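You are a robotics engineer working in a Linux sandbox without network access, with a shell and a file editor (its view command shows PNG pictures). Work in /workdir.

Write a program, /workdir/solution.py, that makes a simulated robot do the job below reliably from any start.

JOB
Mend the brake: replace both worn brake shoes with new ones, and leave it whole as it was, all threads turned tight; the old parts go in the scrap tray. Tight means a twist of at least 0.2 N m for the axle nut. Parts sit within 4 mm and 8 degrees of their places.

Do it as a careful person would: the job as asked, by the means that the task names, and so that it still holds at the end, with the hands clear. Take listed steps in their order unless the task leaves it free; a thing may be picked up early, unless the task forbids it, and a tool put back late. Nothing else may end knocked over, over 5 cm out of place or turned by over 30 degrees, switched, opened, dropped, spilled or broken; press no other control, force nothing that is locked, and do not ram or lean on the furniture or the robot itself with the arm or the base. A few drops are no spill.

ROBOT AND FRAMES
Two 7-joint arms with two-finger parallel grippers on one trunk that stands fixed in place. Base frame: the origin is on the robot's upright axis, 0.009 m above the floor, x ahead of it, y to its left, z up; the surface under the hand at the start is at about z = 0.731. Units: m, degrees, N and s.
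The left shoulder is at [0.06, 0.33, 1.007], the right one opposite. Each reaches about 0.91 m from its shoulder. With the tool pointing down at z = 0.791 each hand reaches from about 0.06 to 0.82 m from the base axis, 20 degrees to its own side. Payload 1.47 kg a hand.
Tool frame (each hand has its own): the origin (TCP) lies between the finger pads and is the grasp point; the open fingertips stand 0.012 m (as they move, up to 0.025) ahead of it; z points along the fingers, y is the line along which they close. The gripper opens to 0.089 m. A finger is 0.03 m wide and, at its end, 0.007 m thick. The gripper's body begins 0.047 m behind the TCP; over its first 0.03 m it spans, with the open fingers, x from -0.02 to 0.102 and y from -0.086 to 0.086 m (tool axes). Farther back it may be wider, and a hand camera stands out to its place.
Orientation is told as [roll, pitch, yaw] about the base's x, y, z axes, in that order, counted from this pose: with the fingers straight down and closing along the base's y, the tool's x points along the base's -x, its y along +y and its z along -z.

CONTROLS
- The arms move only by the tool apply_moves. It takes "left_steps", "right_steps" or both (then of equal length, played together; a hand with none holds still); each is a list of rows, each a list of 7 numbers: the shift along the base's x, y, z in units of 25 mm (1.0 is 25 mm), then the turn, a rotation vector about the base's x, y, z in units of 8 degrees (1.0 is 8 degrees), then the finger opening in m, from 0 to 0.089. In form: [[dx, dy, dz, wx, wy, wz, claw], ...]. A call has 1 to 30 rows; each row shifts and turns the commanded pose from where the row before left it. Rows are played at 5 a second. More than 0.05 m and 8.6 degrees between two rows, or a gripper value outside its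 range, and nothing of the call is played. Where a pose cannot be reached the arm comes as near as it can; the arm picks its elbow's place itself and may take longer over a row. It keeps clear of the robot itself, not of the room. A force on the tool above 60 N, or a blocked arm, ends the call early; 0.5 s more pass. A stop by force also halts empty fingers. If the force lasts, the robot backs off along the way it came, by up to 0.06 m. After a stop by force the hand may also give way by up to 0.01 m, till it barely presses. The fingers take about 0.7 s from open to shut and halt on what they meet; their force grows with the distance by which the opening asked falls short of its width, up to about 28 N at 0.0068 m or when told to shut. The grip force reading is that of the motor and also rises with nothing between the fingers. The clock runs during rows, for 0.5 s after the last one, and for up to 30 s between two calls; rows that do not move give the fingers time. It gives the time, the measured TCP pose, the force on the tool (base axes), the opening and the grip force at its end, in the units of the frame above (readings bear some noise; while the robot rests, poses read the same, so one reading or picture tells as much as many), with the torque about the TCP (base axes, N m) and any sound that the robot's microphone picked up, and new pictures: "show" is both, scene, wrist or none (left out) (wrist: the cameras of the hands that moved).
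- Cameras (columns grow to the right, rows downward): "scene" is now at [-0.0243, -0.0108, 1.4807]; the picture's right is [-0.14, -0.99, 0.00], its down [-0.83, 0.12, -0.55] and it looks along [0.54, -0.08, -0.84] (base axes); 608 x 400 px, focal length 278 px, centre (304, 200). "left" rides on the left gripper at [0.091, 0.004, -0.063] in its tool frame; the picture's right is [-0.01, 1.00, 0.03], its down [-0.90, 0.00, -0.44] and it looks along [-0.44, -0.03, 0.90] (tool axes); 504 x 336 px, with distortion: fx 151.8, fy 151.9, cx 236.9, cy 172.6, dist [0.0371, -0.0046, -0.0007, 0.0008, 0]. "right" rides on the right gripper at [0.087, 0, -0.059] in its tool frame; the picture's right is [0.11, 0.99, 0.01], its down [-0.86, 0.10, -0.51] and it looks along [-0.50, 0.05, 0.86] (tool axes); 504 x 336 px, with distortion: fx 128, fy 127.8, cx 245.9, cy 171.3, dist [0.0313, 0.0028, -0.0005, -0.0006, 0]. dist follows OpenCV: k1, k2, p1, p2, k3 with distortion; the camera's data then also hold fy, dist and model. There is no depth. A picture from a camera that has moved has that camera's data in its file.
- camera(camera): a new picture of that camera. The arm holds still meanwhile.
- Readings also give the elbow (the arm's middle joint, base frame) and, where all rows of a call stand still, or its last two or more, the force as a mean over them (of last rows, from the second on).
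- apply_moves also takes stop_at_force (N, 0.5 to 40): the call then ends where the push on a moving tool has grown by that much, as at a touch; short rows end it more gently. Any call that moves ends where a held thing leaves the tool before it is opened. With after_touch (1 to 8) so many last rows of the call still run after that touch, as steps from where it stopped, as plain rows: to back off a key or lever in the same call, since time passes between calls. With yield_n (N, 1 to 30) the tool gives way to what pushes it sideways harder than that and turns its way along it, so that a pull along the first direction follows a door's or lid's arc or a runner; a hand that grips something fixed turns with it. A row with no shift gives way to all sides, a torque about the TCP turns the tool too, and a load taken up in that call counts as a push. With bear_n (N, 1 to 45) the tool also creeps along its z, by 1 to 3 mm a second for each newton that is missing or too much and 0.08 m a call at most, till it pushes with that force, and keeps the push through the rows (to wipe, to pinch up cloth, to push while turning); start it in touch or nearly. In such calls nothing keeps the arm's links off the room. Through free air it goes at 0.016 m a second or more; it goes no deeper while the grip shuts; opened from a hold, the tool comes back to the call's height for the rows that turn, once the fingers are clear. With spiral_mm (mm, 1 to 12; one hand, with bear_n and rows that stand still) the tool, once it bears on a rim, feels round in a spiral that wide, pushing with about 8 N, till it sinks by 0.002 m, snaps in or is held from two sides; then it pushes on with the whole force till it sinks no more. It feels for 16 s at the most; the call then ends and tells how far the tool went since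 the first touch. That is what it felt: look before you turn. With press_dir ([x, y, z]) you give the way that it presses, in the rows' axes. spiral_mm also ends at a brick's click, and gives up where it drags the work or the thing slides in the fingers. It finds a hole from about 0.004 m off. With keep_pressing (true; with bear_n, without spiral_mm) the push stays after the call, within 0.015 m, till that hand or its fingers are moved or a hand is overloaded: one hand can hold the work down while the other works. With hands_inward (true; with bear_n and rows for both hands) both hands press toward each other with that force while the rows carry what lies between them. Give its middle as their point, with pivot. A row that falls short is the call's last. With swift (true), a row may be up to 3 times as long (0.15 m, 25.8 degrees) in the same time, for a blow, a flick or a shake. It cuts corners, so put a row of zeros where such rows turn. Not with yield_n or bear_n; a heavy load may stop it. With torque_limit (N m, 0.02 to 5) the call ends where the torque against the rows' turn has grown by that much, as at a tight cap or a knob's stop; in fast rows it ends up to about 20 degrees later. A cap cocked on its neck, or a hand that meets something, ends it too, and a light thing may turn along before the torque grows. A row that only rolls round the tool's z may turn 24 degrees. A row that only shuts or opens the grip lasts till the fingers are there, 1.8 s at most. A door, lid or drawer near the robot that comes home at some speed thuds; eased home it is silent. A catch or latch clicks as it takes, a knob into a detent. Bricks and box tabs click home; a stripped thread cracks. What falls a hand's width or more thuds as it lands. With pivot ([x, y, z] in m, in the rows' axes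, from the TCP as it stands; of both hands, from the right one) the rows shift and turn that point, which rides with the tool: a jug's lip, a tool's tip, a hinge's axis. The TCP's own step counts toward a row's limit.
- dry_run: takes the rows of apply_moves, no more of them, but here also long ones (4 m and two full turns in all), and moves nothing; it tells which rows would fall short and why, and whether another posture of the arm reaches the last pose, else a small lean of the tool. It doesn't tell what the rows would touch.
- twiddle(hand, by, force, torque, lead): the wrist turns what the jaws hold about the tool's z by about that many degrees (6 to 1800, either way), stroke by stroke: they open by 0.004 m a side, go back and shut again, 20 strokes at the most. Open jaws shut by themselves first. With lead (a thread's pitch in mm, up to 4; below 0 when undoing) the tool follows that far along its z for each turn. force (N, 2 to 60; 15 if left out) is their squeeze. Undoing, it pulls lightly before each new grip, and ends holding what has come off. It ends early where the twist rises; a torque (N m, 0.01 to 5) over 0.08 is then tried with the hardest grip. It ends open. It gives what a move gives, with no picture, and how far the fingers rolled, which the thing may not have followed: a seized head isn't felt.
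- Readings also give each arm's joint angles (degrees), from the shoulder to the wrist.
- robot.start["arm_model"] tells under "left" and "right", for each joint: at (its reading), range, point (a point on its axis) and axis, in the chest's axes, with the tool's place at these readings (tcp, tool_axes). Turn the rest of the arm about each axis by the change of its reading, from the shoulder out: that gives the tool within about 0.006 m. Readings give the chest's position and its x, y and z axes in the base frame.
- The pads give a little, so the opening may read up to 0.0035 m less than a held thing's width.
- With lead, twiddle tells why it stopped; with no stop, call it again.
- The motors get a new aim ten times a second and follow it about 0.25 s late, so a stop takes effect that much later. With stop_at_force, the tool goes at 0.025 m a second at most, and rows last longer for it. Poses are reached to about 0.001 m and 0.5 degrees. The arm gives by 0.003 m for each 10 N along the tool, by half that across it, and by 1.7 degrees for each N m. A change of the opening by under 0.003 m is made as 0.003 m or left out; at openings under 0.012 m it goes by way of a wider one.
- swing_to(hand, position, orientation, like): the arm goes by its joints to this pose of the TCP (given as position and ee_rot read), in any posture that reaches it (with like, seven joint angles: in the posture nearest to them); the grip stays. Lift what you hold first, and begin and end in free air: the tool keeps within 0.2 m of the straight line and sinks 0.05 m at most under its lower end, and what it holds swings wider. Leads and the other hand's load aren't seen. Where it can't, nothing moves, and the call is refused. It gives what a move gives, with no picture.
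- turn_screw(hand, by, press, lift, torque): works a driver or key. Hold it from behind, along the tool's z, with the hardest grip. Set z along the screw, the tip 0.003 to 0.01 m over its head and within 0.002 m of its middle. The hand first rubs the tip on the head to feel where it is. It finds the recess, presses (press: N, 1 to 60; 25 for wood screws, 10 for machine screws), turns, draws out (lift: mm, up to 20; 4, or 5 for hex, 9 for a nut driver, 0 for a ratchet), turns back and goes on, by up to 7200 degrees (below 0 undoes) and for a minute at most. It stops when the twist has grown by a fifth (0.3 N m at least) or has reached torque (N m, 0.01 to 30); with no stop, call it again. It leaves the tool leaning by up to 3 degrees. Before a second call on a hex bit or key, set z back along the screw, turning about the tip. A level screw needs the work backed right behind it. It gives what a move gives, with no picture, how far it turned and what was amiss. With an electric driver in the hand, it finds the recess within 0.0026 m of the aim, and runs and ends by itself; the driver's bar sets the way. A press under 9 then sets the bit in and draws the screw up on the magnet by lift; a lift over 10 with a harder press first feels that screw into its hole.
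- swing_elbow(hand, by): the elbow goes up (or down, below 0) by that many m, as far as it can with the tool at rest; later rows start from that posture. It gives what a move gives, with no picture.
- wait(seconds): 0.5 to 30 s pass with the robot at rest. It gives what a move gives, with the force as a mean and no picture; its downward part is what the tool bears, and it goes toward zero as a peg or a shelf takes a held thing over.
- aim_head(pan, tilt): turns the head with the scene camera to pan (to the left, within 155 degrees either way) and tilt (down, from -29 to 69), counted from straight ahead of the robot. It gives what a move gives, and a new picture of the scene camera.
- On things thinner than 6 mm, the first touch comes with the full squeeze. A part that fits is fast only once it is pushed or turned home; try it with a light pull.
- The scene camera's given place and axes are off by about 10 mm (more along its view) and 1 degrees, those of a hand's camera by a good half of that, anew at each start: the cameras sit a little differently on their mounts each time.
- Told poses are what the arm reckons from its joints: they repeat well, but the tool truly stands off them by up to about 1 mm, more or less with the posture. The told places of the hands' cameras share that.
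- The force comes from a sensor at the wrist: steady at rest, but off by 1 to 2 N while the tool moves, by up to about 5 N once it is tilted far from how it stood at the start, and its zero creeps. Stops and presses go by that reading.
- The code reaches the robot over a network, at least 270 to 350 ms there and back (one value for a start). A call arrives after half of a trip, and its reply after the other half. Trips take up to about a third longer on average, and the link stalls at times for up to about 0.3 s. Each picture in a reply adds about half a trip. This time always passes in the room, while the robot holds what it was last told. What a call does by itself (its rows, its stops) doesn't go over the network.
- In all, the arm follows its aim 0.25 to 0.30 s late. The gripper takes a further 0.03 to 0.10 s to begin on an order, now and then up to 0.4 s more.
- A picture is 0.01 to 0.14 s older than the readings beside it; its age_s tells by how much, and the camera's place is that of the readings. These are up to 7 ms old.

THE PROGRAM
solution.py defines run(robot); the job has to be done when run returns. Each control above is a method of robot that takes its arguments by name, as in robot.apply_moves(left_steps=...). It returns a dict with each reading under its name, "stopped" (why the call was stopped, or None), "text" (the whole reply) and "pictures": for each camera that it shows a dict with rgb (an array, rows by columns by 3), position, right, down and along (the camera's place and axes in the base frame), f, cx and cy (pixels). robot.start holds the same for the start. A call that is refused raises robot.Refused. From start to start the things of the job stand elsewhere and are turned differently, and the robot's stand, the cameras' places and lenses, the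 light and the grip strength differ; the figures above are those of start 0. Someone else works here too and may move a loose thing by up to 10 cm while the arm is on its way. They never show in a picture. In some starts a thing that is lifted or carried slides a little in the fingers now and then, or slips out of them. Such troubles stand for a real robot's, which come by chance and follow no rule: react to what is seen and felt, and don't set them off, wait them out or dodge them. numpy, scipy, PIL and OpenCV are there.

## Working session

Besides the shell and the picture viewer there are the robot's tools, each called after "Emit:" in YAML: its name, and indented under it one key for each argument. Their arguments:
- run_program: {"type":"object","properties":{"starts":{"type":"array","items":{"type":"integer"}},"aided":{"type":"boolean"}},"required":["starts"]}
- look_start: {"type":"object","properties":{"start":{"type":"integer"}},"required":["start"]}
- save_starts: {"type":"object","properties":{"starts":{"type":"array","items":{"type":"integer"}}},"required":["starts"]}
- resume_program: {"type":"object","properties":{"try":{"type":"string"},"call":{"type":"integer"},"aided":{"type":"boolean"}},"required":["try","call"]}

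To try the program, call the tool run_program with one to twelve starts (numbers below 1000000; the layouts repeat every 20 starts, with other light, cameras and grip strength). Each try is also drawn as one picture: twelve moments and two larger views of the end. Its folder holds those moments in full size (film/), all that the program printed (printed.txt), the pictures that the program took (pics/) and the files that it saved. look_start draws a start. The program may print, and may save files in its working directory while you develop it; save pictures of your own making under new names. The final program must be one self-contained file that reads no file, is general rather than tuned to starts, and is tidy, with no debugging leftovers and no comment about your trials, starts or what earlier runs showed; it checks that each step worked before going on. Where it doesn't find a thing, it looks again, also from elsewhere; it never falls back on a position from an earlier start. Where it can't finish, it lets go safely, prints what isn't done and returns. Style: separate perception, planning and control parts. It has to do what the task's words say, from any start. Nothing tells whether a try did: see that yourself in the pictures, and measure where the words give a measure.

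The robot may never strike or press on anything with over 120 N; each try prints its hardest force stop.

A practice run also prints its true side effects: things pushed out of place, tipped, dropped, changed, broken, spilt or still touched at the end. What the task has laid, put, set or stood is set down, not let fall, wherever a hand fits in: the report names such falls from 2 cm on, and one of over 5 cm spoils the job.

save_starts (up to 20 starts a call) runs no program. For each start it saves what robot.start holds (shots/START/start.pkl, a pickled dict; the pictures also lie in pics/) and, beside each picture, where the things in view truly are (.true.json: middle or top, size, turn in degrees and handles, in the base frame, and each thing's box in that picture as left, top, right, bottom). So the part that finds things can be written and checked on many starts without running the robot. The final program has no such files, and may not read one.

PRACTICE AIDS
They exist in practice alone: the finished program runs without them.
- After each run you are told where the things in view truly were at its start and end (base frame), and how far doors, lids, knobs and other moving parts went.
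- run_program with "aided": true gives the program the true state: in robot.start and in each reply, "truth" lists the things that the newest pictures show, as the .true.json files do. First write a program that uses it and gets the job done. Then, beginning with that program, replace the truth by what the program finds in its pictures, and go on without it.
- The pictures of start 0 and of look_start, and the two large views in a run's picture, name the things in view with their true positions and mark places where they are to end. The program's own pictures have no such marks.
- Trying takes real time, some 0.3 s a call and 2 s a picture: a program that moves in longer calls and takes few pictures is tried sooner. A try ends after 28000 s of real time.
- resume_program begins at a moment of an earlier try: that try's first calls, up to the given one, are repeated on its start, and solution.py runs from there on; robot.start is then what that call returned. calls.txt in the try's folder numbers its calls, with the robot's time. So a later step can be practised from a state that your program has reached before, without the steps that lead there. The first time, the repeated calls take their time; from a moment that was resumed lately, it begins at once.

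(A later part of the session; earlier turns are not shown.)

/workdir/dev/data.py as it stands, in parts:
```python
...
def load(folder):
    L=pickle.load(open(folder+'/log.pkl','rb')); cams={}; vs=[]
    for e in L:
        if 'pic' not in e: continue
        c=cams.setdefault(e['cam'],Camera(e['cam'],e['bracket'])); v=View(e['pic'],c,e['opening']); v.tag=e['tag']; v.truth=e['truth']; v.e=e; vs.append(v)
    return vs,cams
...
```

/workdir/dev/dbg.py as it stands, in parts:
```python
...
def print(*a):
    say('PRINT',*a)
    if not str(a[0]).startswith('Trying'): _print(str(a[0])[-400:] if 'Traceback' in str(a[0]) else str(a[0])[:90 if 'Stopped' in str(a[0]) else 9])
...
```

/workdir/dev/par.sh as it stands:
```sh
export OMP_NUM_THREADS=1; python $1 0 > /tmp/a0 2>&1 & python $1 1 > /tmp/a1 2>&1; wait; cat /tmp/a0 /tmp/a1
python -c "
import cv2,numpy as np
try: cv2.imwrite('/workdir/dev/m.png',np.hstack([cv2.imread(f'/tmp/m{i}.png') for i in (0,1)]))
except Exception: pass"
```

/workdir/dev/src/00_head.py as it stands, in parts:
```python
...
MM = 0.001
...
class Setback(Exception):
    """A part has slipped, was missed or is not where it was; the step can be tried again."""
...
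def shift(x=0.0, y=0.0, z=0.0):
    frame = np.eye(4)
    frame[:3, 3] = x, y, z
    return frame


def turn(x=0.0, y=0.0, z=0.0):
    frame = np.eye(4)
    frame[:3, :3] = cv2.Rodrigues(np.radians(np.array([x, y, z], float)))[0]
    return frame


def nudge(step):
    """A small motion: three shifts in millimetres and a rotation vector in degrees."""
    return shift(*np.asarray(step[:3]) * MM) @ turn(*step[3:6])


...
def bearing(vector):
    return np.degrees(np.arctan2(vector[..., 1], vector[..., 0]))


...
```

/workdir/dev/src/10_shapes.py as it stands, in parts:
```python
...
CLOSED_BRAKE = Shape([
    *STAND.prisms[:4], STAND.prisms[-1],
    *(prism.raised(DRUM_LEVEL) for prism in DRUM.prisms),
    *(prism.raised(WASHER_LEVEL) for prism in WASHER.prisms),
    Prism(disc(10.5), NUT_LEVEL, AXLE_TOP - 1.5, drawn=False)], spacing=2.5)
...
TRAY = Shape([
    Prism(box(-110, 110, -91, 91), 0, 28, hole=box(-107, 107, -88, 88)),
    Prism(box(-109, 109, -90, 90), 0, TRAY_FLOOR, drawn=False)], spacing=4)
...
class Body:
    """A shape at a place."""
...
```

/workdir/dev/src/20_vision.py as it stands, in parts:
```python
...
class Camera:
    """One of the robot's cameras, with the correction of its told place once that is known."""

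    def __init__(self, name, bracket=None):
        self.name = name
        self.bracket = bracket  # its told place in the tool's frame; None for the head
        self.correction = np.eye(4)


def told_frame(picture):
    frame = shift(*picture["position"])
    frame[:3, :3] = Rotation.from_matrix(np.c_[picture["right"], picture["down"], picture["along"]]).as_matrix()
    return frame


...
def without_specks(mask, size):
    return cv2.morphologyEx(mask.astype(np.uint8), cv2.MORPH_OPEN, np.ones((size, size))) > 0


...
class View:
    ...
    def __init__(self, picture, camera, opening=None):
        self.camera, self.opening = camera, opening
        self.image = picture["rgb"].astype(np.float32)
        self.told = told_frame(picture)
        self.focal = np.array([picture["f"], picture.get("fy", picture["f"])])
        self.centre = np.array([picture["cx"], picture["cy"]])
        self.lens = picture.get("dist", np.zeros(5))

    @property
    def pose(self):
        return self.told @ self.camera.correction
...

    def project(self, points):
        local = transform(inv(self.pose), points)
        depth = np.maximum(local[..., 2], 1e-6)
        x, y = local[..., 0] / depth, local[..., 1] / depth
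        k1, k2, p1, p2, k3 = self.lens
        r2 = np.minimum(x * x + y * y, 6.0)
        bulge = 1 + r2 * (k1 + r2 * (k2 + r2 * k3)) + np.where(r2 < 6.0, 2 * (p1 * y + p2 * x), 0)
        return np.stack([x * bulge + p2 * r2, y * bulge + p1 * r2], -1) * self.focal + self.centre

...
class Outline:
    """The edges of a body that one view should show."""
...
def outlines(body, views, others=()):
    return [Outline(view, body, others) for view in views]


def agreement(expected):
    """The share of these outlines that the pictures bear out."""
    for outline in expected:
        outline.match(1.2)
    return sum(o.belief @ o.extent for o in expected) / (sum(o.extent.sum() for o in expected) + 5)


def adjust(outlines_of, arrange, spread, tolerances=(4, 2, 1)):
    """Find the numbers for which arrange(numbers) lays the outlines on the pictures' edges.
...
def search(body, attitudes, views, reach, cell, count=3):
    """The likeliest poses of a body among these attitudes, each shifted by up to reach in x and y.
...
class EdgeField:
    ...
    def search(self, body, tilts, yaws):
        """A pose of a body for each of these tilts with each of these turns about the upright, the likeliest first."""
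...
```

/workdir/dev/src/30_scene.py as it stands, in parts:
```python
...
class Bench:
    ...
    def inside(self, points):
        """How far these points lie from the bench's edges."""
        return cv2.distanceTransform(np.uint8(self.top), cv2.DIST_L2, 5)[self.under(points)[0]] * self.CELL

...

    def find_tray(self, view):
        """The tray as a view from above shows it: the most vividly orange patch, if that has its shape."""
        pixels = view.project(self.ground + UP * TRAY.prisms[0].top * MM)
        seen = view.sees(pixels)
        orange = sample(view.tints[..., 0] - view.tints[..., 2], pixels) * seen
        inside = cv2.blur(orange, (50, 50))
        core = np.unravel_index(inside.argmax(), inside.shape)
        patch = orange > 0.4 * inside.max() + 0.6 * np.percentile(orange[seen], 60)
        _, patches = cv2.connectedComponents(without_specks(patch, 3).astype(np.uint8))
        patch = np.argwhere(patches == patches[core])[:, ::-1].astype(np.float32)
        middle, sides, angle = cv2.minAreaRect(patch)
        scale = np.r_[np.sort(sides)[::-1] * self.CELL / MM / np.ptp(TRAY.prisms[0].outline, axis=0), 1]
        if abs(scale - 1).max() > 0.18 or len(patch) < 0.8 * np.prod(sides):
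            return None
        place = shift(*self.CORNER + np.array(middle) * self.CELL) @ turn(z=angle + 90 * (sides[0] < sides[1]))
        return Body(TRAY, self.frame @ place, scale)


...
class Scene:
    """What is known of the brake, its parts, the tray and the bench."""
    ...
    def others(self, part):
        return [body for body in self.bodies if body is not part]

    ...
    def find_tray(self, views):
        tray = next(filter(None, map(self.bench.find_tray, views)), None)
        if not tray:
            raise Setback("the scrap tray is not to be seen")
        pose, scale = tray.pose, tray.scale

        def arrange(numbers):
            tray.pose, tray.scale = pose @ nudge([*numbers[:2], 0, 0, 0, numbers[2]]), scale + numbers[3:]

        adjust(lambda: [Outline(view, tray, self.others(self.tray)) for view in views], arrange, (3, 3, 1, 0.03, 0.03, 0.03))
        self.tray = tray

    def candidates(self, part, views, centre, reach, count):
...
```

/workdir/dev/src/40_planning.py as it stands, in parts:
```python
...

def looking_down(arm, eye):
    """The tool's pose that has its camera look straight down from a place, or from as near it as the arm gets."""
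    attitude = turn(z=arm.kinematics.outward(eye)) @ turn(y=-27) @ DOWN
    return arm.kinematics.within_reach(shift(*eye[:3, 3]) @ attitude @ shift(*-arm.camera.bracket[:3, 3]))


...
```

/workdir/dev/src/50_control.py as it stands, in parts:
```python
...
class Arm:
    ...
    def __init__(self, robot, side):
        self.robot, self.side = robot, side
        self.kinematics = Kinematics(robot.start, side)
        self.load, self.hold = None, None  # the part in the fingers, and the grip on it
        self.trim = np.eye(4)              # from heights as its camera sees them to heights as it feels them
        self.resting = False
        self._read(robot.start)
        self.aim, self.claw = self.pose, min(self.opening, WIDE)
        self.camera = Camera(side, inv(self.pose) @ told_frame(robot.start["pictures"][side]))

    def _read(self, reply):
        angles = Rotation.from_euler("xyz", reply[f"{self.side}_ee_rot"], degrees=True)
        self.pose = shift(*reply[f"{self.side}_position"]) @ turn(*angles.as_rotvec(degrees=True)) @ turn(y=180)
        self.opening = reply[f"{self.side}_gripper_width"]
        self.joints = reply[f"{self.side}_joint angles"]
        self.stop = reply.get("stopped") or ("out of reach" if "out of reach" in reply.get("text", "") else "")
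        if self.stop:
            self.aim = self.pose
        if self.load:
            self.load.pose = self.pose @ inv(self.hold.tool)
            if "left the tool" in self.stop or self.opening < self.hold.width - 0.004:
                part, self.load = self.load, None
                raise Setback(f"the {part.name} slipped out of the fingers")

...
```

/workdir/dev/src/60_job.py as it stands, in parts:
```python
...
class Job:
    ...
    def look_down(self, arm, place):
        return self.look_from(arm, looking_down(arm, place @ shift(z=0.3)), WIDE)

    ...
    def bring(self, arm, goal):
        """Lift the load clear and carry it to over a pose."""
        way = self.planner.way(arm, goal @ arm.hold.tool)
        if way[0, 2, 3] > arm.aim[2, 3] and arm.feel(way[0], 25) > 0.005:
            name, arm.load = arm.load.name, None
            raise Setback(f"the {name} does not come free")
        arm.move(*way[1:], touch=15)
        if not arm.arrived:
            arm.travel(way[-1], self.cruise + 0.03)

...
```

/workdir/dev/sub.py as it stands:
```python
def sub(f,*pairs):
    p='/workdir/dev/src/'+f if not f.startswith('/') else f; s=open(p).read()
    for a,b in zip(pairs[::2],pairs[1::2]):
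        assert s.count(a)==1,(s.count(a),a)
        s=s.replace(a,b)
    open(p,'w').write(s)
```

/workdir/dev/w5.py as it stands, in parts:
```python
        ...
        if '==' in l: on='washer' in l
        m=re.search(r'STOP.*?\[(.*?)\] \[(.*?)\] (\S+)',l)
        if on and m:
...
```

View /workdir/dev/m.png

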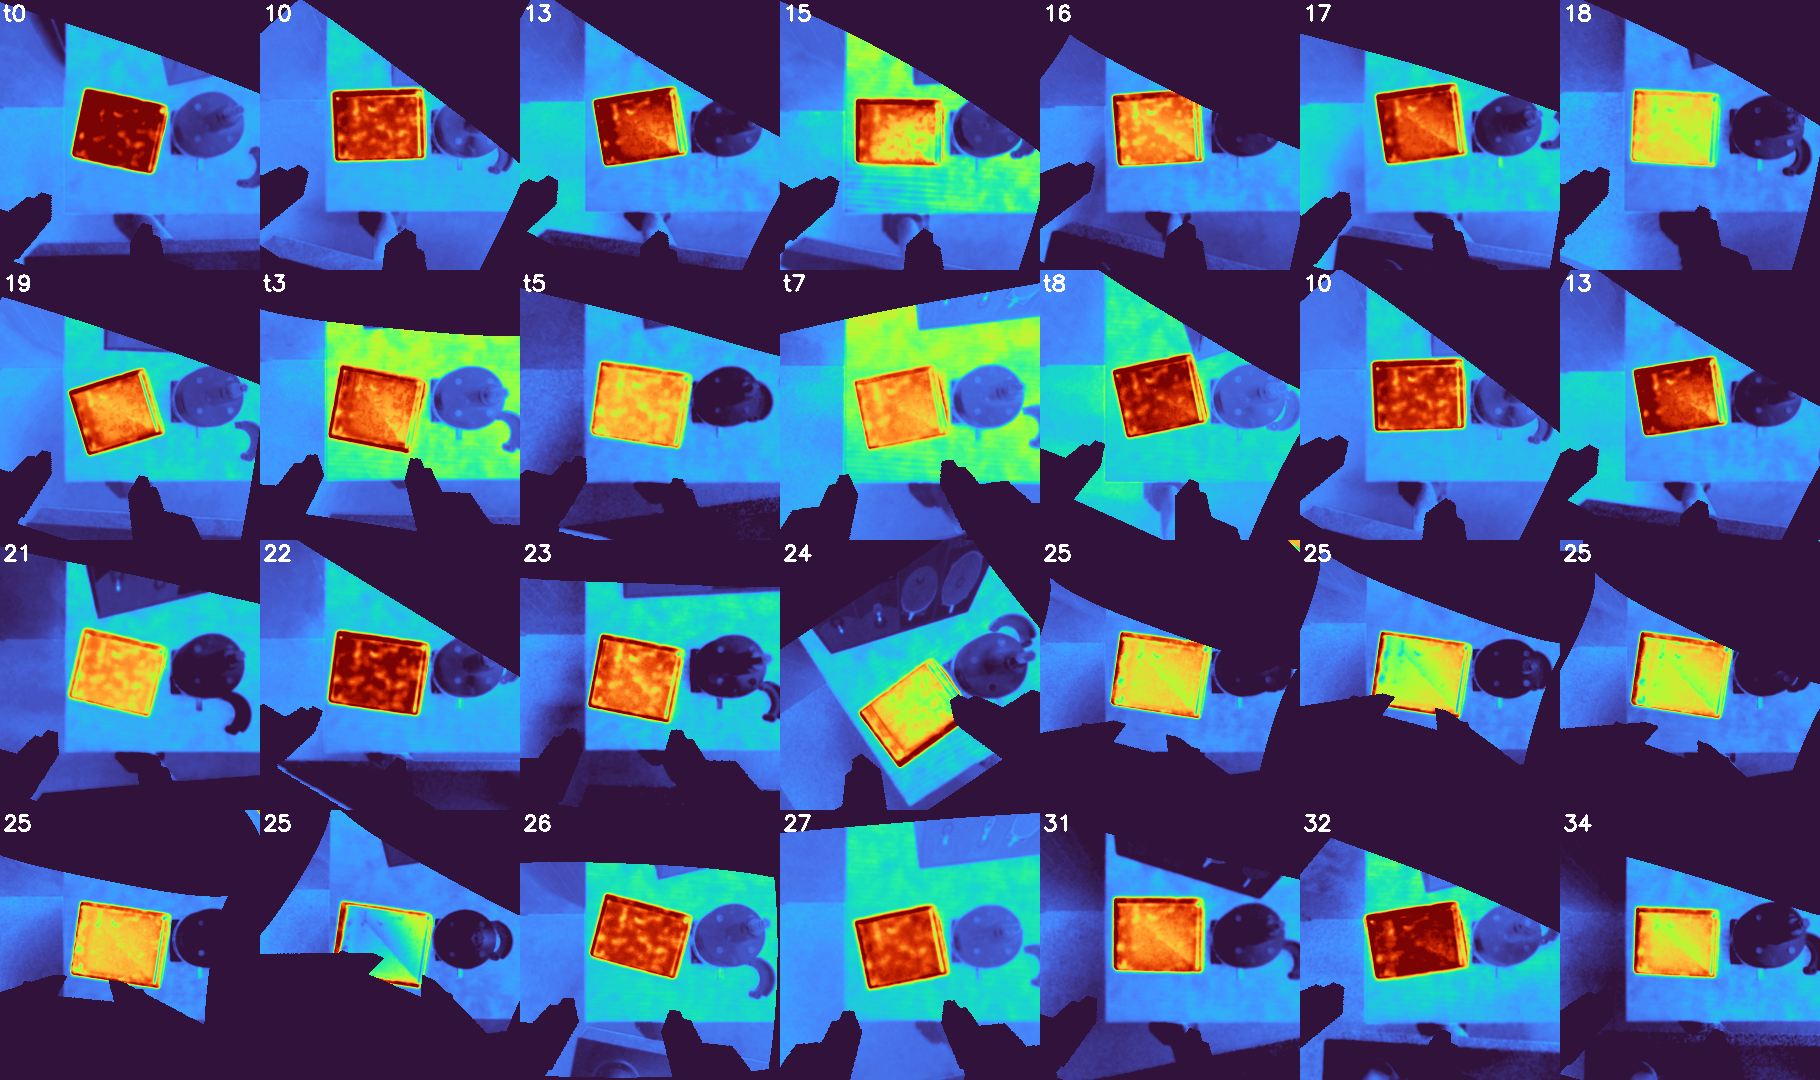

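```bash
cd /workdir/dev && python - <<'EOF'
from sub import sub
sub('20_vision.py','''        self.lens = picture.get("dist", np.zeros(5))
''','''        self.lens = picture.get("dist", np.zeros(5))
        r2 = np.linspace(0, 6, 121)
        self.field = r2[np.argmax(np.sqrt(r2) * self._bulge(r2))]  # the lens's formula holds up to this radius, squared
''','''    def project(self, points):''','''    def _bulge(self, r2):
        k1, k2, _, _, k3 = self.lens
        return 1 + r2 * (k1 + r2 * (k2 + r2 * k3))

    def project(self, points):''','''        k1, k2, p1, p2, k3 = self.lens
        r2 = np.minimum(x * x + y * y, 6.0)
        bulge = 1 + r2 * (k1 + r2 * (k2 + r2 * k3)) + np.where(r2 < 6.0, 2 * (p1 * y + p2 * x), 0)
''','''        p1, p2 = self.lens[2:4]
        r2 = np.minimum(x * x + y * y, self.field)
        bulge = np.where(r2 < self.field, self._bulge(r2) + 2 * (p1 * y + p2 * x), max(1, self._bulge(self.field)))
''','''    def __init__(self, name, bracket=None):
        self.name = name
''','''    def __init__(self, name, bracket=None, focal=None):
        self.name, self.focal = name, focal
''')
sub('50_control.py','''        self.camera = Camera(side, inv(self.pose) @ told_frame(robot.start["pictures"][side]))''','''        picture = robot.start["pictures"][side]
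        self.camera = Camera(side, inv(self.pose) @ told_frame(picture), picture["f"])''')
sub('40_planning.py','''def looking_down(arm, eye):
    """The tool's pose that has its camera look straight down from a place, or from as near it as the arm gets."""
''','''def looking_down(arm, place):
    """The tool's pose that has its camera look straight down on a place, from high enough to see well round it."""
    eye = shift(z=np.clip(arm.camera.focal * 1.9 * MM, 0.3, 0.42)) @ place
''')
sub('60_job.py','looking_down(arm, place @ shift(z=0.3))','looking_down(arm, place)')
sub('30_scene.py','''    def find_tray(self, view):
        """The tray as a view from above shows it: the most vividly orange patch, if that has its shape."""
''','''    def tray_guesses(self, view):
        """The tray as a view from above may show it: the most vividly orange patch, if that has its shape."""
''','''        patch = orange > 0.4 * inside.max() + 0.6 * np.percentile(orange[seen], 60)
        _, patches = cv2.connectedComponents(without_specks(patch, 3).astype(np.uint8))
        patch = np.argwhere(patches == patches[core])[:, ::-1].astype(np.float32)
        middle, sides, angle = cv2.minAreaRect(patch)
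        scale = np.r_[np.sort(sides)[::-1] * self.CELL / MM / np.ptp(TRAY.prisms[0].outline, axis=0), 1]
        if abs(scale - 1).max() > 0.18 or len(patch) < 0.8 * np.prod(sides):
            return None
        place = shift(*self.CORNER + np.array(middle) * self.CELL) @ turn(z=angle + 90 * (sides[0] < sides[1]))
        return Body(TRAY, self.frame @ place, scale)
''','''        for least in np.linspace(np.percentile(orange[seen], 60), inside.max(), 7)[2:-1]:
            _, patches = cv2.connectedComponents(without_specks(orange > least, 3).astype(np.uint8))
            patch = np.argwhere(patches == patches[core])[:, ::-1].astype(np.float32)
            middle, sides, angle = cv2.minAreaRect(patch)
            scale = np.r_[np.sort(sides)[::-1] * self.CELL / MM / np.ptp(TRAY.prisms[0].outline, axis=0), 1]
            if abs(scale - 1).max() < 0.16 and len(patch) > 0.6 * np.prod(sides):
                place = shift(*self.CORNER + np.array(middle) * self.CELL) @ turn(z=angle + 90 * (sides[0] < sides[1]))
                yield Body(TRAY, self.frame @ place, scale)
''','''        tray = next(filter(None, map(self.bench.find_tray, views)), None)
        if not tray:
            raise Setback("the scrap tray is not to be seen")
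        pose, scale = tray.pose, tray.scale

        def arrange(numbers):
            tray.pose, tray.scale = pose @ nudge([*numbers[:2], 0, 0, 0, numbers[2]]), scale + numbers[3:]

        adjust(lambda: [Outline(view, tray, self.others(self.tray)) for view in views], arrange, (3, 3, 1, 0.03, 0.03, 0.03))
        self.tray = tray
''','''        def measure(tray):
            pose, scale = tray.pose, tray.scale

            def arrange(numbers):
                tray.pose, tray.scale = pose @ nudge([*numbers[:2], 0, 0, 0, numbers[2]]), scale + numbers[3:]

            adjust(lambda: outlines(tray, views, self.others(self.tray)), arrange, (3, 3, 1, 0.03, 0.03, 0.03))
            return agreement(outlines(tray, views, self.others(self.tray)))

        guesses = [tray for view in views for tray in self.bench.tray_guesses(view)]
        if not guesses:
            raise Setback("the scrap tray is not to be seen")
        self.tray = max(guesses, key=measure)
''')
EOF
cat > v8.py <<'EOF'
from data import *
for f in sorted(glob.glob('/workdir/runs/02[568]_start*')+glob.glob('/workdir/runs/015_start1[124]'))[int(sys.argv[1])::2]:
    allv,cams=load(f)
    L=pickle.load(open(f+'/log.pkl','rb'))
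    if 'corr' not in L[-1]: continue
    for k,c in L[-1]['corr'].items(): cams[k].correction=c
    t=[t for v in allv for t in v.truth or [] if 'scrap tray' in t['name']][0]
    sc=Scene(Body(CLOSED_BRAKE,L[-1]['frame'],L[-1]['scale']))
    vs=[v for v in allv if 'look_down' in v.tag]
    for group in [vs[:4]]+[[v] for v in vs[4:] if 'find_things' not in v.tag]:
        t0=time.time()
        try: sc.find_tray(group)
        except Setback: print(f[-7:],'NONE'); continue
        t=([t for v in group for t in v.truth or [] if 'scrap tray' in t['name']]+[t])[0]
        print(f[-7:],len(group),'size err',sc.tray.scale*(220,182,28)-np.array(t['size'])*1000,'err',(sc.tray.pose[:2,3]-t['centre'][:2])*1000,'%.2f %.1fs'%(agreement(outlines(sc.tray,group,sc.bodies)),time.time()-t0))
EOF
bash par.sh v8.py
```

```text
start13 4 size err [-0.92 -1.87 -0.69] err [ 0.81 -0.15] 0.41 2.1s
_start4 4 size err [ 0.22  0.73 -1.51] err [0.46 0.03] 0.49 1.9s
_start4 1 size err [-1.71  0.55 -2.18] err [ 0.6 -1.6] 0.55 0.3s
_start9 4 size err [-0.96 -3.69 -1.47] err [1.09 0.43] 0.38 2.0s
_start9 NONE
start10 4 size err [-0.55 -0.43 -0.69] err [-0.32 -0.3 ] 0.53 2.4s
start15 4 size err [-1.96 -0.87 -0.84] err [ 0.09 -0.1 ] 0.48 1.8s
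start15 NONE
start17 4 size err [-1.83  1.31  0.11] err [ 0.29 -0.99] 0.43 2.0s
start17 NONE
start19 4 size err [-2.83 -0.23 -0.79] err [ 0.4  -0.46] 0.49 1.7s
start19 NONE
_start5 4 size err [-2.22 -4.49 -0.26] err [ 1.84 -0.92] 0.45 2.6s
_start5 NONE
_start8 4 size err [-0.21 -0.22 -0.68] err [0.19 0.49] 0.46 3.0s
_start8 NONE
start13 4 size err [-2.15 -2.62 -0.87] err [ 0.44 -0.84] 0.44 1.7s
start13 NONE
start22 4 size err [ 0.28 -3.72 -0.96] err [1.98 0.61] 0.52 2.3s
start22 NONE
start24 4 size err [ 0.22  0.48 -1.16] err [0.26 0.27] 0.55 1.7s
start26 4 size err [ 0.1  -3.16 -0.2 ] err [1.32 0.31] 0.57 2.5s
start26 NONE
start31 4 size err [-1.49 -3.88 -0.73] err [ 0.95 -0.07] 0.53 2.8s
start34 4 size err [ 0.46 -3.16 -1.28] err [1.38 0.45] 0.53 2.0s
start34 NONE
_start1 4 size err [ 0.32 -2.95 -1.37] err [ 2.57 -1.13] 0.46 2.3s
_start1 NONE
_start2 4 size err [-3.25 -3.16 -0.44] err [ 1.66 -1.56] 0.44 2.0s
_start2 NONE
_start6 4 size err [-0.14 -3.59 -1.09] err [1.82 0.47] 0.55 2.2s
_start6 NONE
_start0 4 size err [-2.16 -3.16  0.29] err [ 1.26 -0.29] 0.47 2.6s
_start0 NONE
start13 4 size err [ 0.07 -2.43 -0.89] err [0.12 0.42] 0.43 2.4s
start13 NONE
start16 4 size err [-2.87  0.89 -0.37] err [ 0.09 -0.53] 0.51 2.1s
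start16 1 size err [-1.23  1.25 -2.08] err [ 0.27 -0.96] 0.52 0.4s
start18 4 size err [-0.55 -1.79 -1.79] err [0.74 0.8 ] 0.48 2.2s
start18 NONE
_start3 4 size err [-0.58 -1.92 -1.07] err [0.74 1.23] 0.49 1.7s
_start3 NONE
_start7 4 size err [-1.22 -0.65 -1.32] err [ 0.73 -0.42] 0.46 1.6s
_start7 NONE
start10 4 size err [-0.26 -0.36 -1.08] err [-0.3  -0.21] 0.54 2.2s
start10 NONE
start21 4 size err [-0.36 -0.09 -2.02] err [-0.27 -0.6 ] 0.57 2.6s
start23 4 size err [-0.41 -0.05 -0.66] err [ 1.18 -0.69] 0.58 1.8s
start23 NONE
start25 4 size err [-0.3  -3.74 -0.97] err [1.44 1.1 ] 0.54 2.2s
start25 1 size err [-2.8  -5.42  1.89] err [1.18 1.32] 0.54 0.4s
start25 1 size err [-2.34 -2.13  1.96] err [-1.95 -1.78] 0.53 0.2s
start25 1 size err [ 0.83 -2.13  1.98] err [-0.92  0.56] 0.50 0.4s
start25 1 size err [ 9.31 -2.32  1.9 ] err [-3.05 -7.9 ] 0.47 0.2s
start27 4 size err [ 0.55 -0.14 -1.9 ] err [ 0.7  -0.55] 0.47 1.5s
start27 NONE
start32 4 size err [ 0.39  0.79 -2.08] err [0.3  1.07] 0.49 2.3s
start32 NONE
```

```bash
cd /workdir/dev && python - <<'EOF'
from sub import sub
sub('30_scene.py','''        inside = cv2.blur(orange, (50, 50))
        core = np.unravel_index(inside.argmax(), inside.shape)
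        for least in np.linspace(np.percentile(orange[seen], 60), inside.max(), 7)[2:-1]:
            _, patches = cv2.connectedComponents(without_specks(orange > least, 3).astype(np.uint8))
            patch = np.argwhere(patches == patches[core])[:, ::-1].astype(np.float32)
            middle, sides, angle = cv2.minAreaRect(patch)
            scale = np.r_[np.sort(sides)[::-1] * self.CELL / MM / np.ptp(TRAY.prisms[0].outline, axis=0), 1]
            if abs(scale - 1).max() < 0.16 and len(patch) > 0.6 * np.prod(sides):
                place = shift(*self.CORNER + np.array(middle) * self.CELL) @ turn(z=angle + 90 * (sides[0] < sides[1]))
                yield Body(TRAY, self.frame @ place, scale)
''','''        for least in np.linspace(*np.percentile(orange[seen], (60, 97)), 7)[2:-1]:
            patches = without_specks(orange > least, 3).astype(np.uint8)
            for border in cv2.findContours(patches, cv2.RETR_EXTERNAL, cv2.CHAIN_APPROX_SIMPLE)[0]:
                middle, sides, angle = cv2.minAreaRect(border)
                scale = np.r_[np.sort(sides)[::-1] * self.CELL / MM / np.ptp(TRAY.prisms[0].outline, axis=0), 1]
                if abs(scale - 1).max() < 0.16 and cv2.contourArea(cv2.convexHull(border)) > 0.8 * np.prod(sides):
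                    place = shift(*self.CORNER + np.array(middle) * self.CELL)
                    yield Body(TRAY, self.frame @ place @ turn(z=angle + 90 * (sides[0] < sides[1])), scale)
''','the most vividly orange patch, if that has its shape','each vividly orange patch that has its shape')
EOF
bash par.sh v8.py | awk '{print}' | cut -c1-90
```

```text
start13 4 size err [-1.53 -1.7  -0.62] err [ 0.86 -0.53] 0.41 2.6s
_start4 4 size err [ 0.15  0.67 -1.47] err [0.45 0.03] 0.49 2.3s
_start4 1 size err [-1.79  0.45 -2.14] err [ 0.63 -1.62] 0.55 0.4s
_start9 4 size err [-0.93 -3.72 -1.47] err [1.1  0.33] 0.38 1.6s
_start9 1 size err [-2.   -4.87  1.06] err [1.33 1.28] 0.44 0.4s
start10 4 size err [-0.41 -0.35 -0.81] err [-0.25 -0.3 ] 0.53 2.6s
start15 4 size err [-2.01 -0.91 -0.73] err [ 0.04 -0.23] 0.48 1.9s
start15 1 size err [-15.21  -4.43   2.06] err [-0.4   5.54] 0.52 0.3s
start17 4 size err [-1.93  1.31  0.13] err [ 0.29 -1.09] 0.43 2.6s
start17 1 size err [-4.18 -2.33  1.89] err [ 1.07 -1.19] 0.50 0.4s
start19 4 size err [-0.78 -0.28 -0.82] err [0.04 0.48] 0.50 2.4s
start19 1 size err [-2.32 -0.05 -0.9 ] err [ 0.43 -0.85] 0.54 0.7s
_start5 4 size err [-2.37 -4.51 -0.26] err [ 1.82 -0.99] 0.45 2.3s
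_start5 1 size err [-5.57 -5.24  1.99] err [ 1.55 -1.54] 0.50 0.3s
_start8 4 size err [-0.21 -0.23 -0.68] err [0.19 0.48] 0.46 2.8s
_start8 1 size err [-14.09  -4.24   1.05] err [-0.73  4.71] 0.49 0.4s
start13 4 size err [-2.14 -2.6  -0.86] err [ 0.45 -0.83] 0.44 2.4s
start13 1 size err [-15.15  -4.18   1.06] err [0.63 5.45] 0.48 0.4s
start22 4 size err [ 0.27 -3.73 -0.95] err [1.98 0.61] 0.52 2.2s
start22 1 size err [-1.63 -4.69  1.11] err [1.48 0.91] 0.59 0.3s
start24 4 size err [ 0.13  0.42 -1.1 ] err [0.26 0.29] 0.55 1.8s
start26 4 size err [ 0.1  -3.16 -0.2 ] err [1.32 0.31] 0.57 2.5s
start26 1 size err [-0.69 -0.76  0.92] err [-0.6   0.03] 0.57 0.4s
start31 4 size err [-1.52 -3.92 -0.71] err [ 0.93 -0.09] 0.53 3.1s
start34 4 size err [ 0.46 -3.17 -1.28] err [1.38 0.45] 0.53 2.4s
start34 1 size err [-2.46 -1.51 -0.14] err [ 0.06 -0.87] 0.52 0.4s
_start1 4 size err [ 0.3  -2.96 -1.36] err [ 2.57 -1.13] 0.46 2.0s
_start1 1 size err [-0.43 -2.45 -1.94] err [ 1.83 -1.99] 0.47 0.4s
_start2 4 size err [-3.23 -3.17 -0.41] err [ 1.66 -1.55] 0.44 1.9s
_start2 1 size err [-4.29 -4.69  1.06] err [ 1.67 -1.33] 0.48 0.4s
_start6 4 size err [-0.15 -3.61 -1.07] err [1.81 0.46] 0.55 2.6s
_start6 1 size err [-4.62 -4.22  0.99] err [ 1.4  -0.82] 0.52 0.4s
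_start0 4 size err [-2.16 -3.16  0.29] err [ 1.26 -0.29] 0.47 2.4s
_start0 1 size err [-4.26 -4.02  2.06] err [ 0.2  -0.22] 0.49 0.4s
start13 4 size err [ 0.07 -2.45 -0.89] err [0.12 0.42] 0.43 2.2s
start13 1 size err [-15.33  -4.32   1.06] err [0.84 5.57] 0.48 0.4s
start16 4 size err [-2.82  0.89 -0.36] err [ 0.08 -0.51] 0.51 2.4s
start16 1 size err [-1.3   1.2  -2.02] err [ 0.27 -0.96] 0.52 0.4s
start18 4 size err [-0.57 -1.81 -1.77] err [0.74 0.8 ] 0.48 2.4s
start18 1 size err [-2.7  -1.96 -1.12] err [ 0.36 -0.31] 0.51 0.3s
_start3 4 size err [-0.6  -0.83 -1.07] err [0.21 1.3 ] 0.52 2.2s
_start3 1 size err [-8.81 -5.29  0.99] err [2.14 3.79] 0.45 0.4s
_start7 4 size err [-0.93 -0.68 -1.34] err [ 0.77 -0.23] 0.46 2.2s
_start7 1 size err [-0.7  -0.71 -1.91] err [ 0.49 -0.65] 0.53 0.4s
start10 4 size err [-0.25 -0.35 -1.09] err [-0.3 -0.2] 0.54 2.2s
start10 1 size err [-0.61 -3.34 -0.84] err [0.76 0.15] 0.61 0.4s
start21 4 size err [-0.35 -0.09 -2.02] err [-0.27 -0.6 ] 0.57 2.5s
start23 4 size err [-0.4  -0.04 -0.67] err [ 1.18 -0.68] 0.58 2.6s
start23 1 size err [-1.03 -1.24  1.15] err [ 1.02 -0.67] 0.64 0.4s
start25 4 size err [-0.3  -3.74 -0.97] err [1.44 1.1 ] 0.54 1.8s
start25 1 size err [-2.83 -5.45  1.92] err [1.18 1.32] 0.54 0.5s
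start25 1 size err [-5.65 -5.73  1.97] err [ 0.21 -0.73] 0.59 0.4s
start25 1 size err [-2.79 -5.21  2.08] err [1.01 1.8 ] 0.53 0.4s
start25 1 size err [ 9.01 -5.47  1.91] err [-1.53 -8.22] 0.46 0.2s
start27 4 size err [ 0.56 -0.14 -1.9 ] err [ 0.7  -0.54] 0.47 2.3s
start27 1 size err [ 0.58 -1.41 -2.06] err [ 1.07 -1.35] 0.52 0.3s
start32 4 size err [ 0.38  0.77 -2.07] err [0.3  1.07] 0.49 1.8s
start32 1 size err [ 0.77 -1.72 -1.87] err [0.69 0.68] 0.55 0.3s
```

```bash
cd /workdir/dev && python - <<'EOF'
from sub import sub
sub('30_scene.py','''            pose, scale = tray.pose, tray.scale

''','''            pose, scale, doubt = (tray.pose, self.tray.scale, 0.001) if self.tray else (tray.pose, tray.scale, 0.03)

''','(3, 3, 1, 0.03, 0.03, 0.03))','(3, 3, 1, *[doubt] * 3))')
EOF
cd ../runs; for f in 02[568]_start*; do echo "$f: $(grep -h SETBACK $f/trace.txt | sed 's/\[\([0-9]*\) [0-9]*s\] SETBACK the/\1/; s/slipped out of the fingers/SLIP/; s/does not come free/JAM/' | head -6| tr '\n' ';') L$(grep -c ' locate ' $f/trace.txt) G$(grep -c GONE $f/trace.txt)"; done | cut -c1-200; grep -E '^(17[6-9]|18[0-9]) ' 028_start23/moves.txt | cut -c1-250
```

```text
025_start1:  L0 G0
025_start13:  L2 G1
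025_start2: 216 new right shoe is not where it was; L1 G0
025_start4:  L0 G0
025_start6: 289 drum SLIP; L1 G0
025_start9:  L0 G0
026_start0:  L0 G0
026_start10: 333 washer is not where it was; L2 G0
026_start13: 77 right arm did not get where it was sent; L2 G0
026_start15:  L0 G0
026_start16: 156 worn left shoe SLIP; L1 G0
026_start17:  L0 G0
026_start18: 77 axle nut SLIP;337 drum SLIP; L2 G0
026_start19:  L0 G0
026_start3:  L0 G0
026_start5:  L0 G0
026_start7: 159 worn left shoe SLIP;248 new right shoe is not where it was; L5 G2
026_start8:  L0 G0
028_start10:  L0 G0
028_start13:  L0 G0
028_start21: 175 worn right shoe SLIP;214 fingers met something beside the worn right shoe;273 worn right shoe is not where it was;292 worn right shoe is not where it was;335 fingers did not close on 
028_start22:  L0 G0
028_start23: 185 worn right shoe JAM;209 worn right shoe JAM; L2 G0
028_start24: 44 bench top is not to be seen;58 bench top is not to be seen;69 bench top is not to be seen;76 bench top is not to be seen; L0 G0
028_start25: 63 scrap tray is not to be seen;65 scrap tray is not to be seen;67 scrap tray is not to be seen;69 scrap tray is not to be seen; L0 G1
028_start26:  L0 G0
028_start27:  L0 G0
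028_start31: 98 washer SLIP; L2 G0
028_start32: 177 worn right shoe JAM;209 fingers met something beside the worn right shoe;351 drum is not where it was; L6 G0
028_start34: 179 worn right shoe SLIP;202 fingers met something beside the worn right shoe; L2 G0
176 send/travel/swing swing_to l rows 0 aim [512.   49.  917.6] pos [511.9  49.3 918.2] rot [-0.2, 34.9, 168.3] J [ 26   1   5 135 -49  15  64] F [-1.1, 1.3, 0.6] w 0.0173 | 
178 feel/move/_play apply_moves l rows 14 aim [512.6  47.8 848.5] pos [512.6  47.5 849.2] rot [-0.2, 34.9, 168.7] J [ 32  12  -4 132 -75  10  90] F [-1.0, 1.1, 0.9] w 0.0173 | left joints allow a turn about the tool's z of: [260.0, -200.0]
180 pick_up/move/_play apply_moves l rows 1 aim [512.6  47.4 848.4] pos [512.4  47.6 849.1] rot [-0.2, 34.9, 168.8] J [ 32  12  -4 132 -75  10  90] F [-1.0, 1.0, 0.7] w 0.0173 | left joints allow a turn about the tool's z of: [260.0, -80.0]
181 feel/move/_play apply_moves l rows 10 aim [528.3  44.4 825.4] pos [528.5  44.6 825.7] rot [-0.2, 34.8, 168.8] J [ 33  18  -5 128 -82   8  96] F [-1.1, 1.0, 0.4] w 0.0173 | left joints allow a turn about the tool's z of: [270.0, -210.0]
182 take/grip/_play apply_moves l rows 2 aim [528.3  44.4 825.4] pos [528.4  43.  826.4] rot [0.1, 35.0, 168.8] J [ 33  18  -5 128 -82   8  97] F [-0.7, -1.8, 2.1] w 0.0068 | left joints allow a turn about the tool's z of: [270.0, -210.0]
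183 feel/move/_play apply_moves l rows 10 aim [528.3  44.4 873.4] pos [528.6  44.2 835. ] rot [0.0, 34.9, 168.7] J [ 32  16  -5 128 -78   8  92] F [-0.1, -0.5, -1.3] w 0.0068 | left joints allow a turn about the tool's z of: [270.0, -210.0] stopped i
184 feel/move/_play apply_moves l rows 8 aim [528.3  44.4 873.4] pos [528.4  43.9 836.5] rot [0.0, 35.0, 169.0] J [ 32  16  -5 128 -78   9  92] F [-1.1, 0.9, -0.8] w 0.0065 | left joints allow a turn about the tool's z of: [270.0, -200.0] stopped in 
185 feel/move/_play apply_moves l rows 8 aim [528.3  44.4 873.4] pos [528.4  44.1 836.3] rot [-0.1, 34.5, 169.1] J [ 32  16  -4 129 -76   9  91] F [-1.4, 0.3, -0.4] w 0.0065 | left joints allow a turn about the tool's z of: [270.0, -200.0] stopped in
186 release/grip/_play apply_moves l rows 2 aim [528.4  44.1 836.3] pos [528.1  44.5 837.1] rot [-0.2, 35.0, 169.1] J [ 32  16  -5 129 -78   9  92] F [-1.0, 1.0, 0.7] w 0.0167 | left joints allow a turn about the tool's z of: [270.0, -200.0]
187 release/move/_play apply_moves l rows 3 aim [511.7  47.3 861. ] pos [511.7  48.1 861.1] rot [-0.2, 35.0, 169.5] J [ 32  10  -3 133 -71  11  87] F [-1.1, 1.1, 0.8] w 0.0167 | left joints allow a turn about the tool's z of: [260.0, -90.0]
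188 rise/move/_play apply_moves l rows 2 aim [511.7  47.3 917.6] pos [510.5  47.6 917.7] rot [-0.2, 35.0, 169.5] J [ 30   2   1 135 -50  16  67] F [-1.0, 1.4, 0.8] w 0.0167 | left joints allow a turn about the tool's z of: [240.0, -110.0]
189 send/travel/swing swing_to l rows 0 aim [546.6  67.3 917.6] pos [546.8  67.5 917.9] rot [0.2, 0.0, 11.6] J [  27   18    2  102   -1   60 -140] F [-0.6, 0.2, 0.1] w 0.0167 | 
```

```bash
cd /workdir/dev && cat > v8.py <<'EOF'
from data import *
for f in sorted(glob.glob('/workdir/runs/02[568]_start*')):
    try: lines=open(f+'/moves.txt').read().split('\n')
    except: continue
    L=pickle.load(open(f+'/log.pkl','rb'))[-1]; F=inv(L['frame'])
    num=lambda l,k:np.array([float(x) for x in re.search(k+r' \[(.*?)\]',l).group(1).replace(',',' ').split()])
    for i,l in enumerate(lines):
        if ' take/grip' in l:
            w=float(re.search(r' w (\S+)',l).group(1))
            P=shift(*num(lines[i-1],'pos')/1000)@turn(*Rotation.from_euler('xyz',num(l,'rot'),degrees=True).as_rotvec(degrees=True))@turn(y=180)
            T=F@P; p=T[:3,3]*1000/L['scale']
            if w<0.0075 and norm(p[:2])<65 and p[2]>50:
                d=(F[:3,:3]@(num(l,'pos')-num(lines[i-1],'pos')))
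                out=p[:2]/norm(p[:2])
                nxt=lines[i+1]
                print(f[-7:],l.split()[0],l.split()[3],'side',int(np.sign(p[0])),'tcp angle %.0f'%bearing(p*(np.sign(p[0]),1,1)),'r %.1f z %.1f'%(norm(p[:2]),p[2]),'lean %.0f'%np.degrees(np.arccos(-T[2,2])),'cam y %.0f'%np.sign(T[1,0]),'out %.1f up %.1f'%(d[:2]@out,d[2]),'w',w,'JAM at %.1f'%(num(nxt,'pos')-num(l,'pos'))[2] if 'stopped' in nxt else '', 'LEFT' if 'left the tool' in nxt else '')
EOF
python v8.py | sort -k5,5 -k14,14 -k8,8n
```

```text
start13 159 l side -1 tcp angle -8 r 56.6 z 80.1 lean 35 cam y 1 out 1.7 up -0.1 w 0.0067  
start23 163 l side -1 tcp angle -8 r 57.2 z 79.5 lean 35 cam y 1 out 1.3 up 0.0 w 0.0068  
start10 162 l side -1 tcp angle -7 r 56.0 z 79.6 lean 35 cam y 1 out 1.4 up 0.0 w 0.0067  
start26 159 l side -1 tcp angle -7 r 57.6 z 79.6 lean 35 cam y 1 out 1.3 up -0.3 w 0.0067  
start32 154 l side -1 tcp angle -7 r 58.5 z 78.9 lean 35 cam y 1 out 0.2 up 1.3 w 0.0066  
start34 159 l side -1 tcp angle -7 r 56.5 z 77.9 lean 35 cam y 1 out 1.6 up 0.0 w 0.0073  
start21 155 l side -1 tcp angle -5 r 58.6 z 77.8 lean 35 cam y 1 out 0.9 up -0.4 w 0.0069  
start27 147 l side -1 tcp angle -5 r 57.1 z 80.0 lean 35 cam y 1 out 1.0 up 0.0 w 0.0067  
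start22 157 l side -1 tcp angle 8 r 55.8 z 79.4 lean 35 cam y -1 out 2.4 up -0.5 w 0.0066  
start23 182 l side 1 tcp angle -19 r 58.2 z 80.2 lean 35 cam y 1 out 1.6 up 0.7 w 0.0068 JAM at 8.6 
start23 207 l side 1 tcp angle -15 r 59.3 z 80.4 lean 35 cam y 1 out 0.9 up 0.2 w 0.0068 JAM at 6.3 
start13 177 l side 1 tcp angle -8 r 57.7 z 81.3 lean 35 cam y 1 out 0.7 up 0.4 w 0.0067  
start22 177 l side 1 tcp angle -8 r 57.9 z 79.4 lean 35 cam y 1 out 1.0 up 0.3 w 0.007  
start26 178 l side 1 tcp angle -8 r 57.6 z 79.4 lean 35 cam y 1 out 1.6 up 0.5 w 0.0067  
start32 174 l side 1 tcp angle -8 r 56.4 z 79.1 lean 35 cam y 1 out 1.3 up 0.6 w 0.007 JAM at 9.1 
start10 180 l side 1 tcp angle -7 r 59.6 z 78.6 lean 35 cam y 1 out 0.4 up 0.5 w 0.0067  
start27 165 l side 1 tcp angle -7 r 57.4 z 79.5 lean 35 cam y 1 out 1.5 up 0.5 w 0.0072  
start34 178 l side 1 tcp angle -7 r 57.9 z 77.7 lean 35 cam y 1 out 1.4 up 0.0 w 0.0073 JAM at 38.6 LEFT
start21 174 l side 1 tcp angle -6 r 59.2 z 78.4 lean 35 cam y 1 out 0.8 up 0.0 w 0.0072 JAM at 33.9 LEFT
start23 232 l side 1 tcp angle -6 r 59.5 z 79.4 lean 35 cam y 1 out 1.1 up 0.3 w 0.0068  
start32 242 l side 1 tcp angle 2 r 56.3 z 79.7 lean 35 cam y -1 out 1.5 up 0.2 w 0.0066  
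start34 227 r side 1 tcp angle 2 r 59.3 z 78.5 lean 35 cam y -1 out -0.4 up 0.2 w 0.0073  
```

```bash
cd /workdir/runs; grep -E '^(9[3-9]) ' 028_start31/moves.txt | sed 's/J \[[^]]*\]//; s/[a-z]* joints allow[^]]*\]//' | cut -c1-330; grep -E '^\[(8[0-9]|9[0-9]|1[0-4][0-9]) ' 028_start31/trace.txt | cut -c1-200; cd ../dev; cat > v8.py <<'EOF'
from data import *
out={}
for f in sorted(glob.glob('/workdir/runs/028_start*')):
    lines=open(f+'/moves.txt').read().split('\n')
    num=lambda l,k:np.array([float(x) for x in re.search(k+r' \[(.*?)\]',l).group(1).replace(',',' ').split()])
    print(f[-2:],[ '%.0f:%.1f/%.1f'%(1000*float(re.search(r' w (\S+)',l).group(1)),norm((num(l,'pos')-num(lines[i-1],'pos'))[:2]),norm((num(l,'F')-num(lines[i-1],'F'))[:2])) for i,l in enumerate(lines) if ' take/grip' in l][:4])
EOF
python v8.py
```

```text
93 feel/move/_play apply_moves l rows 4 aim [ 512.7 -137.4  900. ] pos [ 512.6 -137.4  900. ] rot [0.3, -0.1, 78.3]  F [-0.5, 0.2, 0.2] w 0.0408 | 
95 pick_up/move/_play apply_moves l rows 1 aim [ 512.3 -137.3  899.5] pos [ 512.5 -137.4  900. ] rot [0.2, -0.1, 78.3]  F [-0.8, 0.0, -0.1] w 0.0408 | 
96 feel/move/_play apply_moves l rows 10 aim [ 512.3 -137.3  871.5] pos [ 512.4 -137.   871.4] rot [0.3, -0.1, 78.3]  F [-0.5, -0.1, -0.1] w 0.0408 | 
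97 take/grip/_play apply_moves l rows 2 aim [ 512.3 -137.3  871.5] pos [ 512.3 -137.   871.8] rot [0.3, -0.1, 78.3]  F [-0.4, 0.3, 0.1] w 0.0312 | 
98 feel/move/_play apply_moves l rows 8 aim [ 512.3 -137.3  907. ] pos [ 512.  -137.5  897.7] rot [0.2, -0.1, 78.3]  F [-0.7, 0.0, -0.2] w 0.0 |  stopped in row 7 (left hand): the held thing left the tool; the commanded pose is now the measured one
99 release/grip/_play apply_moves l rows 2 aim [ 512.  -137.5  897.7] pos [ 512.1 -137.5  897.7] rot [0.2, -0.1, 78.3]  F [-0.5, -0.1, -0.4] w 0.04 | 
[80 396s] follow axle nut None ag [0.64, 0.64] moved [ 1.  -0.8 -1. ] [ 0.6  0.4 -0.4] err [ 1.  -0.5  1.9] yaw -87/-146.0 tilt 1/0 (0.4s)
[83 402s]    apply_moves l STOP touch [379.3 -37.2 779.3] [-0.6, 0.3, 0.1] 0.0188 
[84 404s]    apply_moves l STOP touch [379.1 -36.5 779. ] [-1.1, 0.7, 0.5] 0.0188 
[87 407s] confirm axle nut True ag [0.59] moved [-0.7  0.7  0. ] [0.  0.  0.1] err [ 0.6 -0.1  0.7] yaw -86/-146.0 tilt 0/0 (0.1s)
[87 407s] parking == drum left cost 1.7  [ 329.9 -180.5  809.3] (0.5s)
[87 407s] parking == washer left cost 0.3  [389.   52.3 775.1] (1.0s)
[92 415s] missing  [('axle n', 0.44), ('new le', 0.59)] (0.2s)
[92 415s] confirm washer True ag [0.37] moved [ 0.1 -0.2 -0. ] [ 0. -0.  0.] err [ 0.7 -0.4  0.5] yaw -102/-102.0 tilt 0/0 (0.1s)
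[94 418s] confirm washer True ag [0.34] moved [-0.4  0.1 -0. ] [ 0. -0.  0.] err [ 0.3 -0.3  0.5] yaw -102/-102.0 tilt 0/0 (0.1s)
[98 426s]    apply_moves l STOP the held thing left the tool [ 512.  -137.5  897.7] [-0.7, 0.0, -0.2] 0.0 
[98 426s] SETBACK the washer slipped out of the fingers
[98 426s] PRINT Trying again: the washer slipped out of the fingers.
[115 455s] locate washer True ag [0.41, 0.41] moved [ 114.   -98.4 -108.2] [ -58.3 -108.6  125.7] err [114.  -97.9 -82. ] yaw 144/-102.0 tilt 89/0 (8.6s)
[125 484s] locate washer True ag [0.45, 0.46] moved [ 9.2 56.9  3. ] [-16.3  -6.1  93.1] err [123.1 -40.9 -79. ] yaw -164/-102.0 tilt 73/0 (8.0s)
[125 484s] parking == drum left cost 1.7  [ 329.9 -180.5  809.3] (0.5s)
[125 484s] PRINT Stopped: no hand has the reach and the room to move the washer. Not done: take off the washer; take off the drum; take off the spring; scrap the left shoe; scrap the right shoe; fit t
10 ['18:0.0/0.3', '31:0.0/0.1', '43:0.4/0.7', '57:0.4/0.1']
13 ['18:0.0/0.4', '30:0.1/0.2', '41:0.1/0.2', '54:0.1/0.1']
21 ['19:0.1/0.2', '32:0.1/0.2', '44:0.3/0.8', '58:0.0/0.2']
22 ['18:0.1/0.2', '31:0.2/0.8', '42:0.1/1.1', '57:0.0/0.2']
23 ['18:0.0/0.2', '31:0.2/0.8', '42:0.1/0.5', '57:0.1/0.4']
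24 []
25 []
26 ['18:0.1/0.2', '30:0.1/0.1', '42:0.1/0.6', '56:0.1/0.1']
27 ['18:0.1/0.1', '31:0.1/0.2', '43:0.2/0.3', '57:0.2/0.2']
31 ['19:0.1/0.5', '31:0.1/0.4']
32 ['18:0.1/0.1', '30:0.1/0.2', '42:0.1/0.5', '56:0.1/0.3']
34 ['19:0.0/0.1', '32:0.0/0.1', '44:0.1/1.8', '58:1.0/0.2']
```

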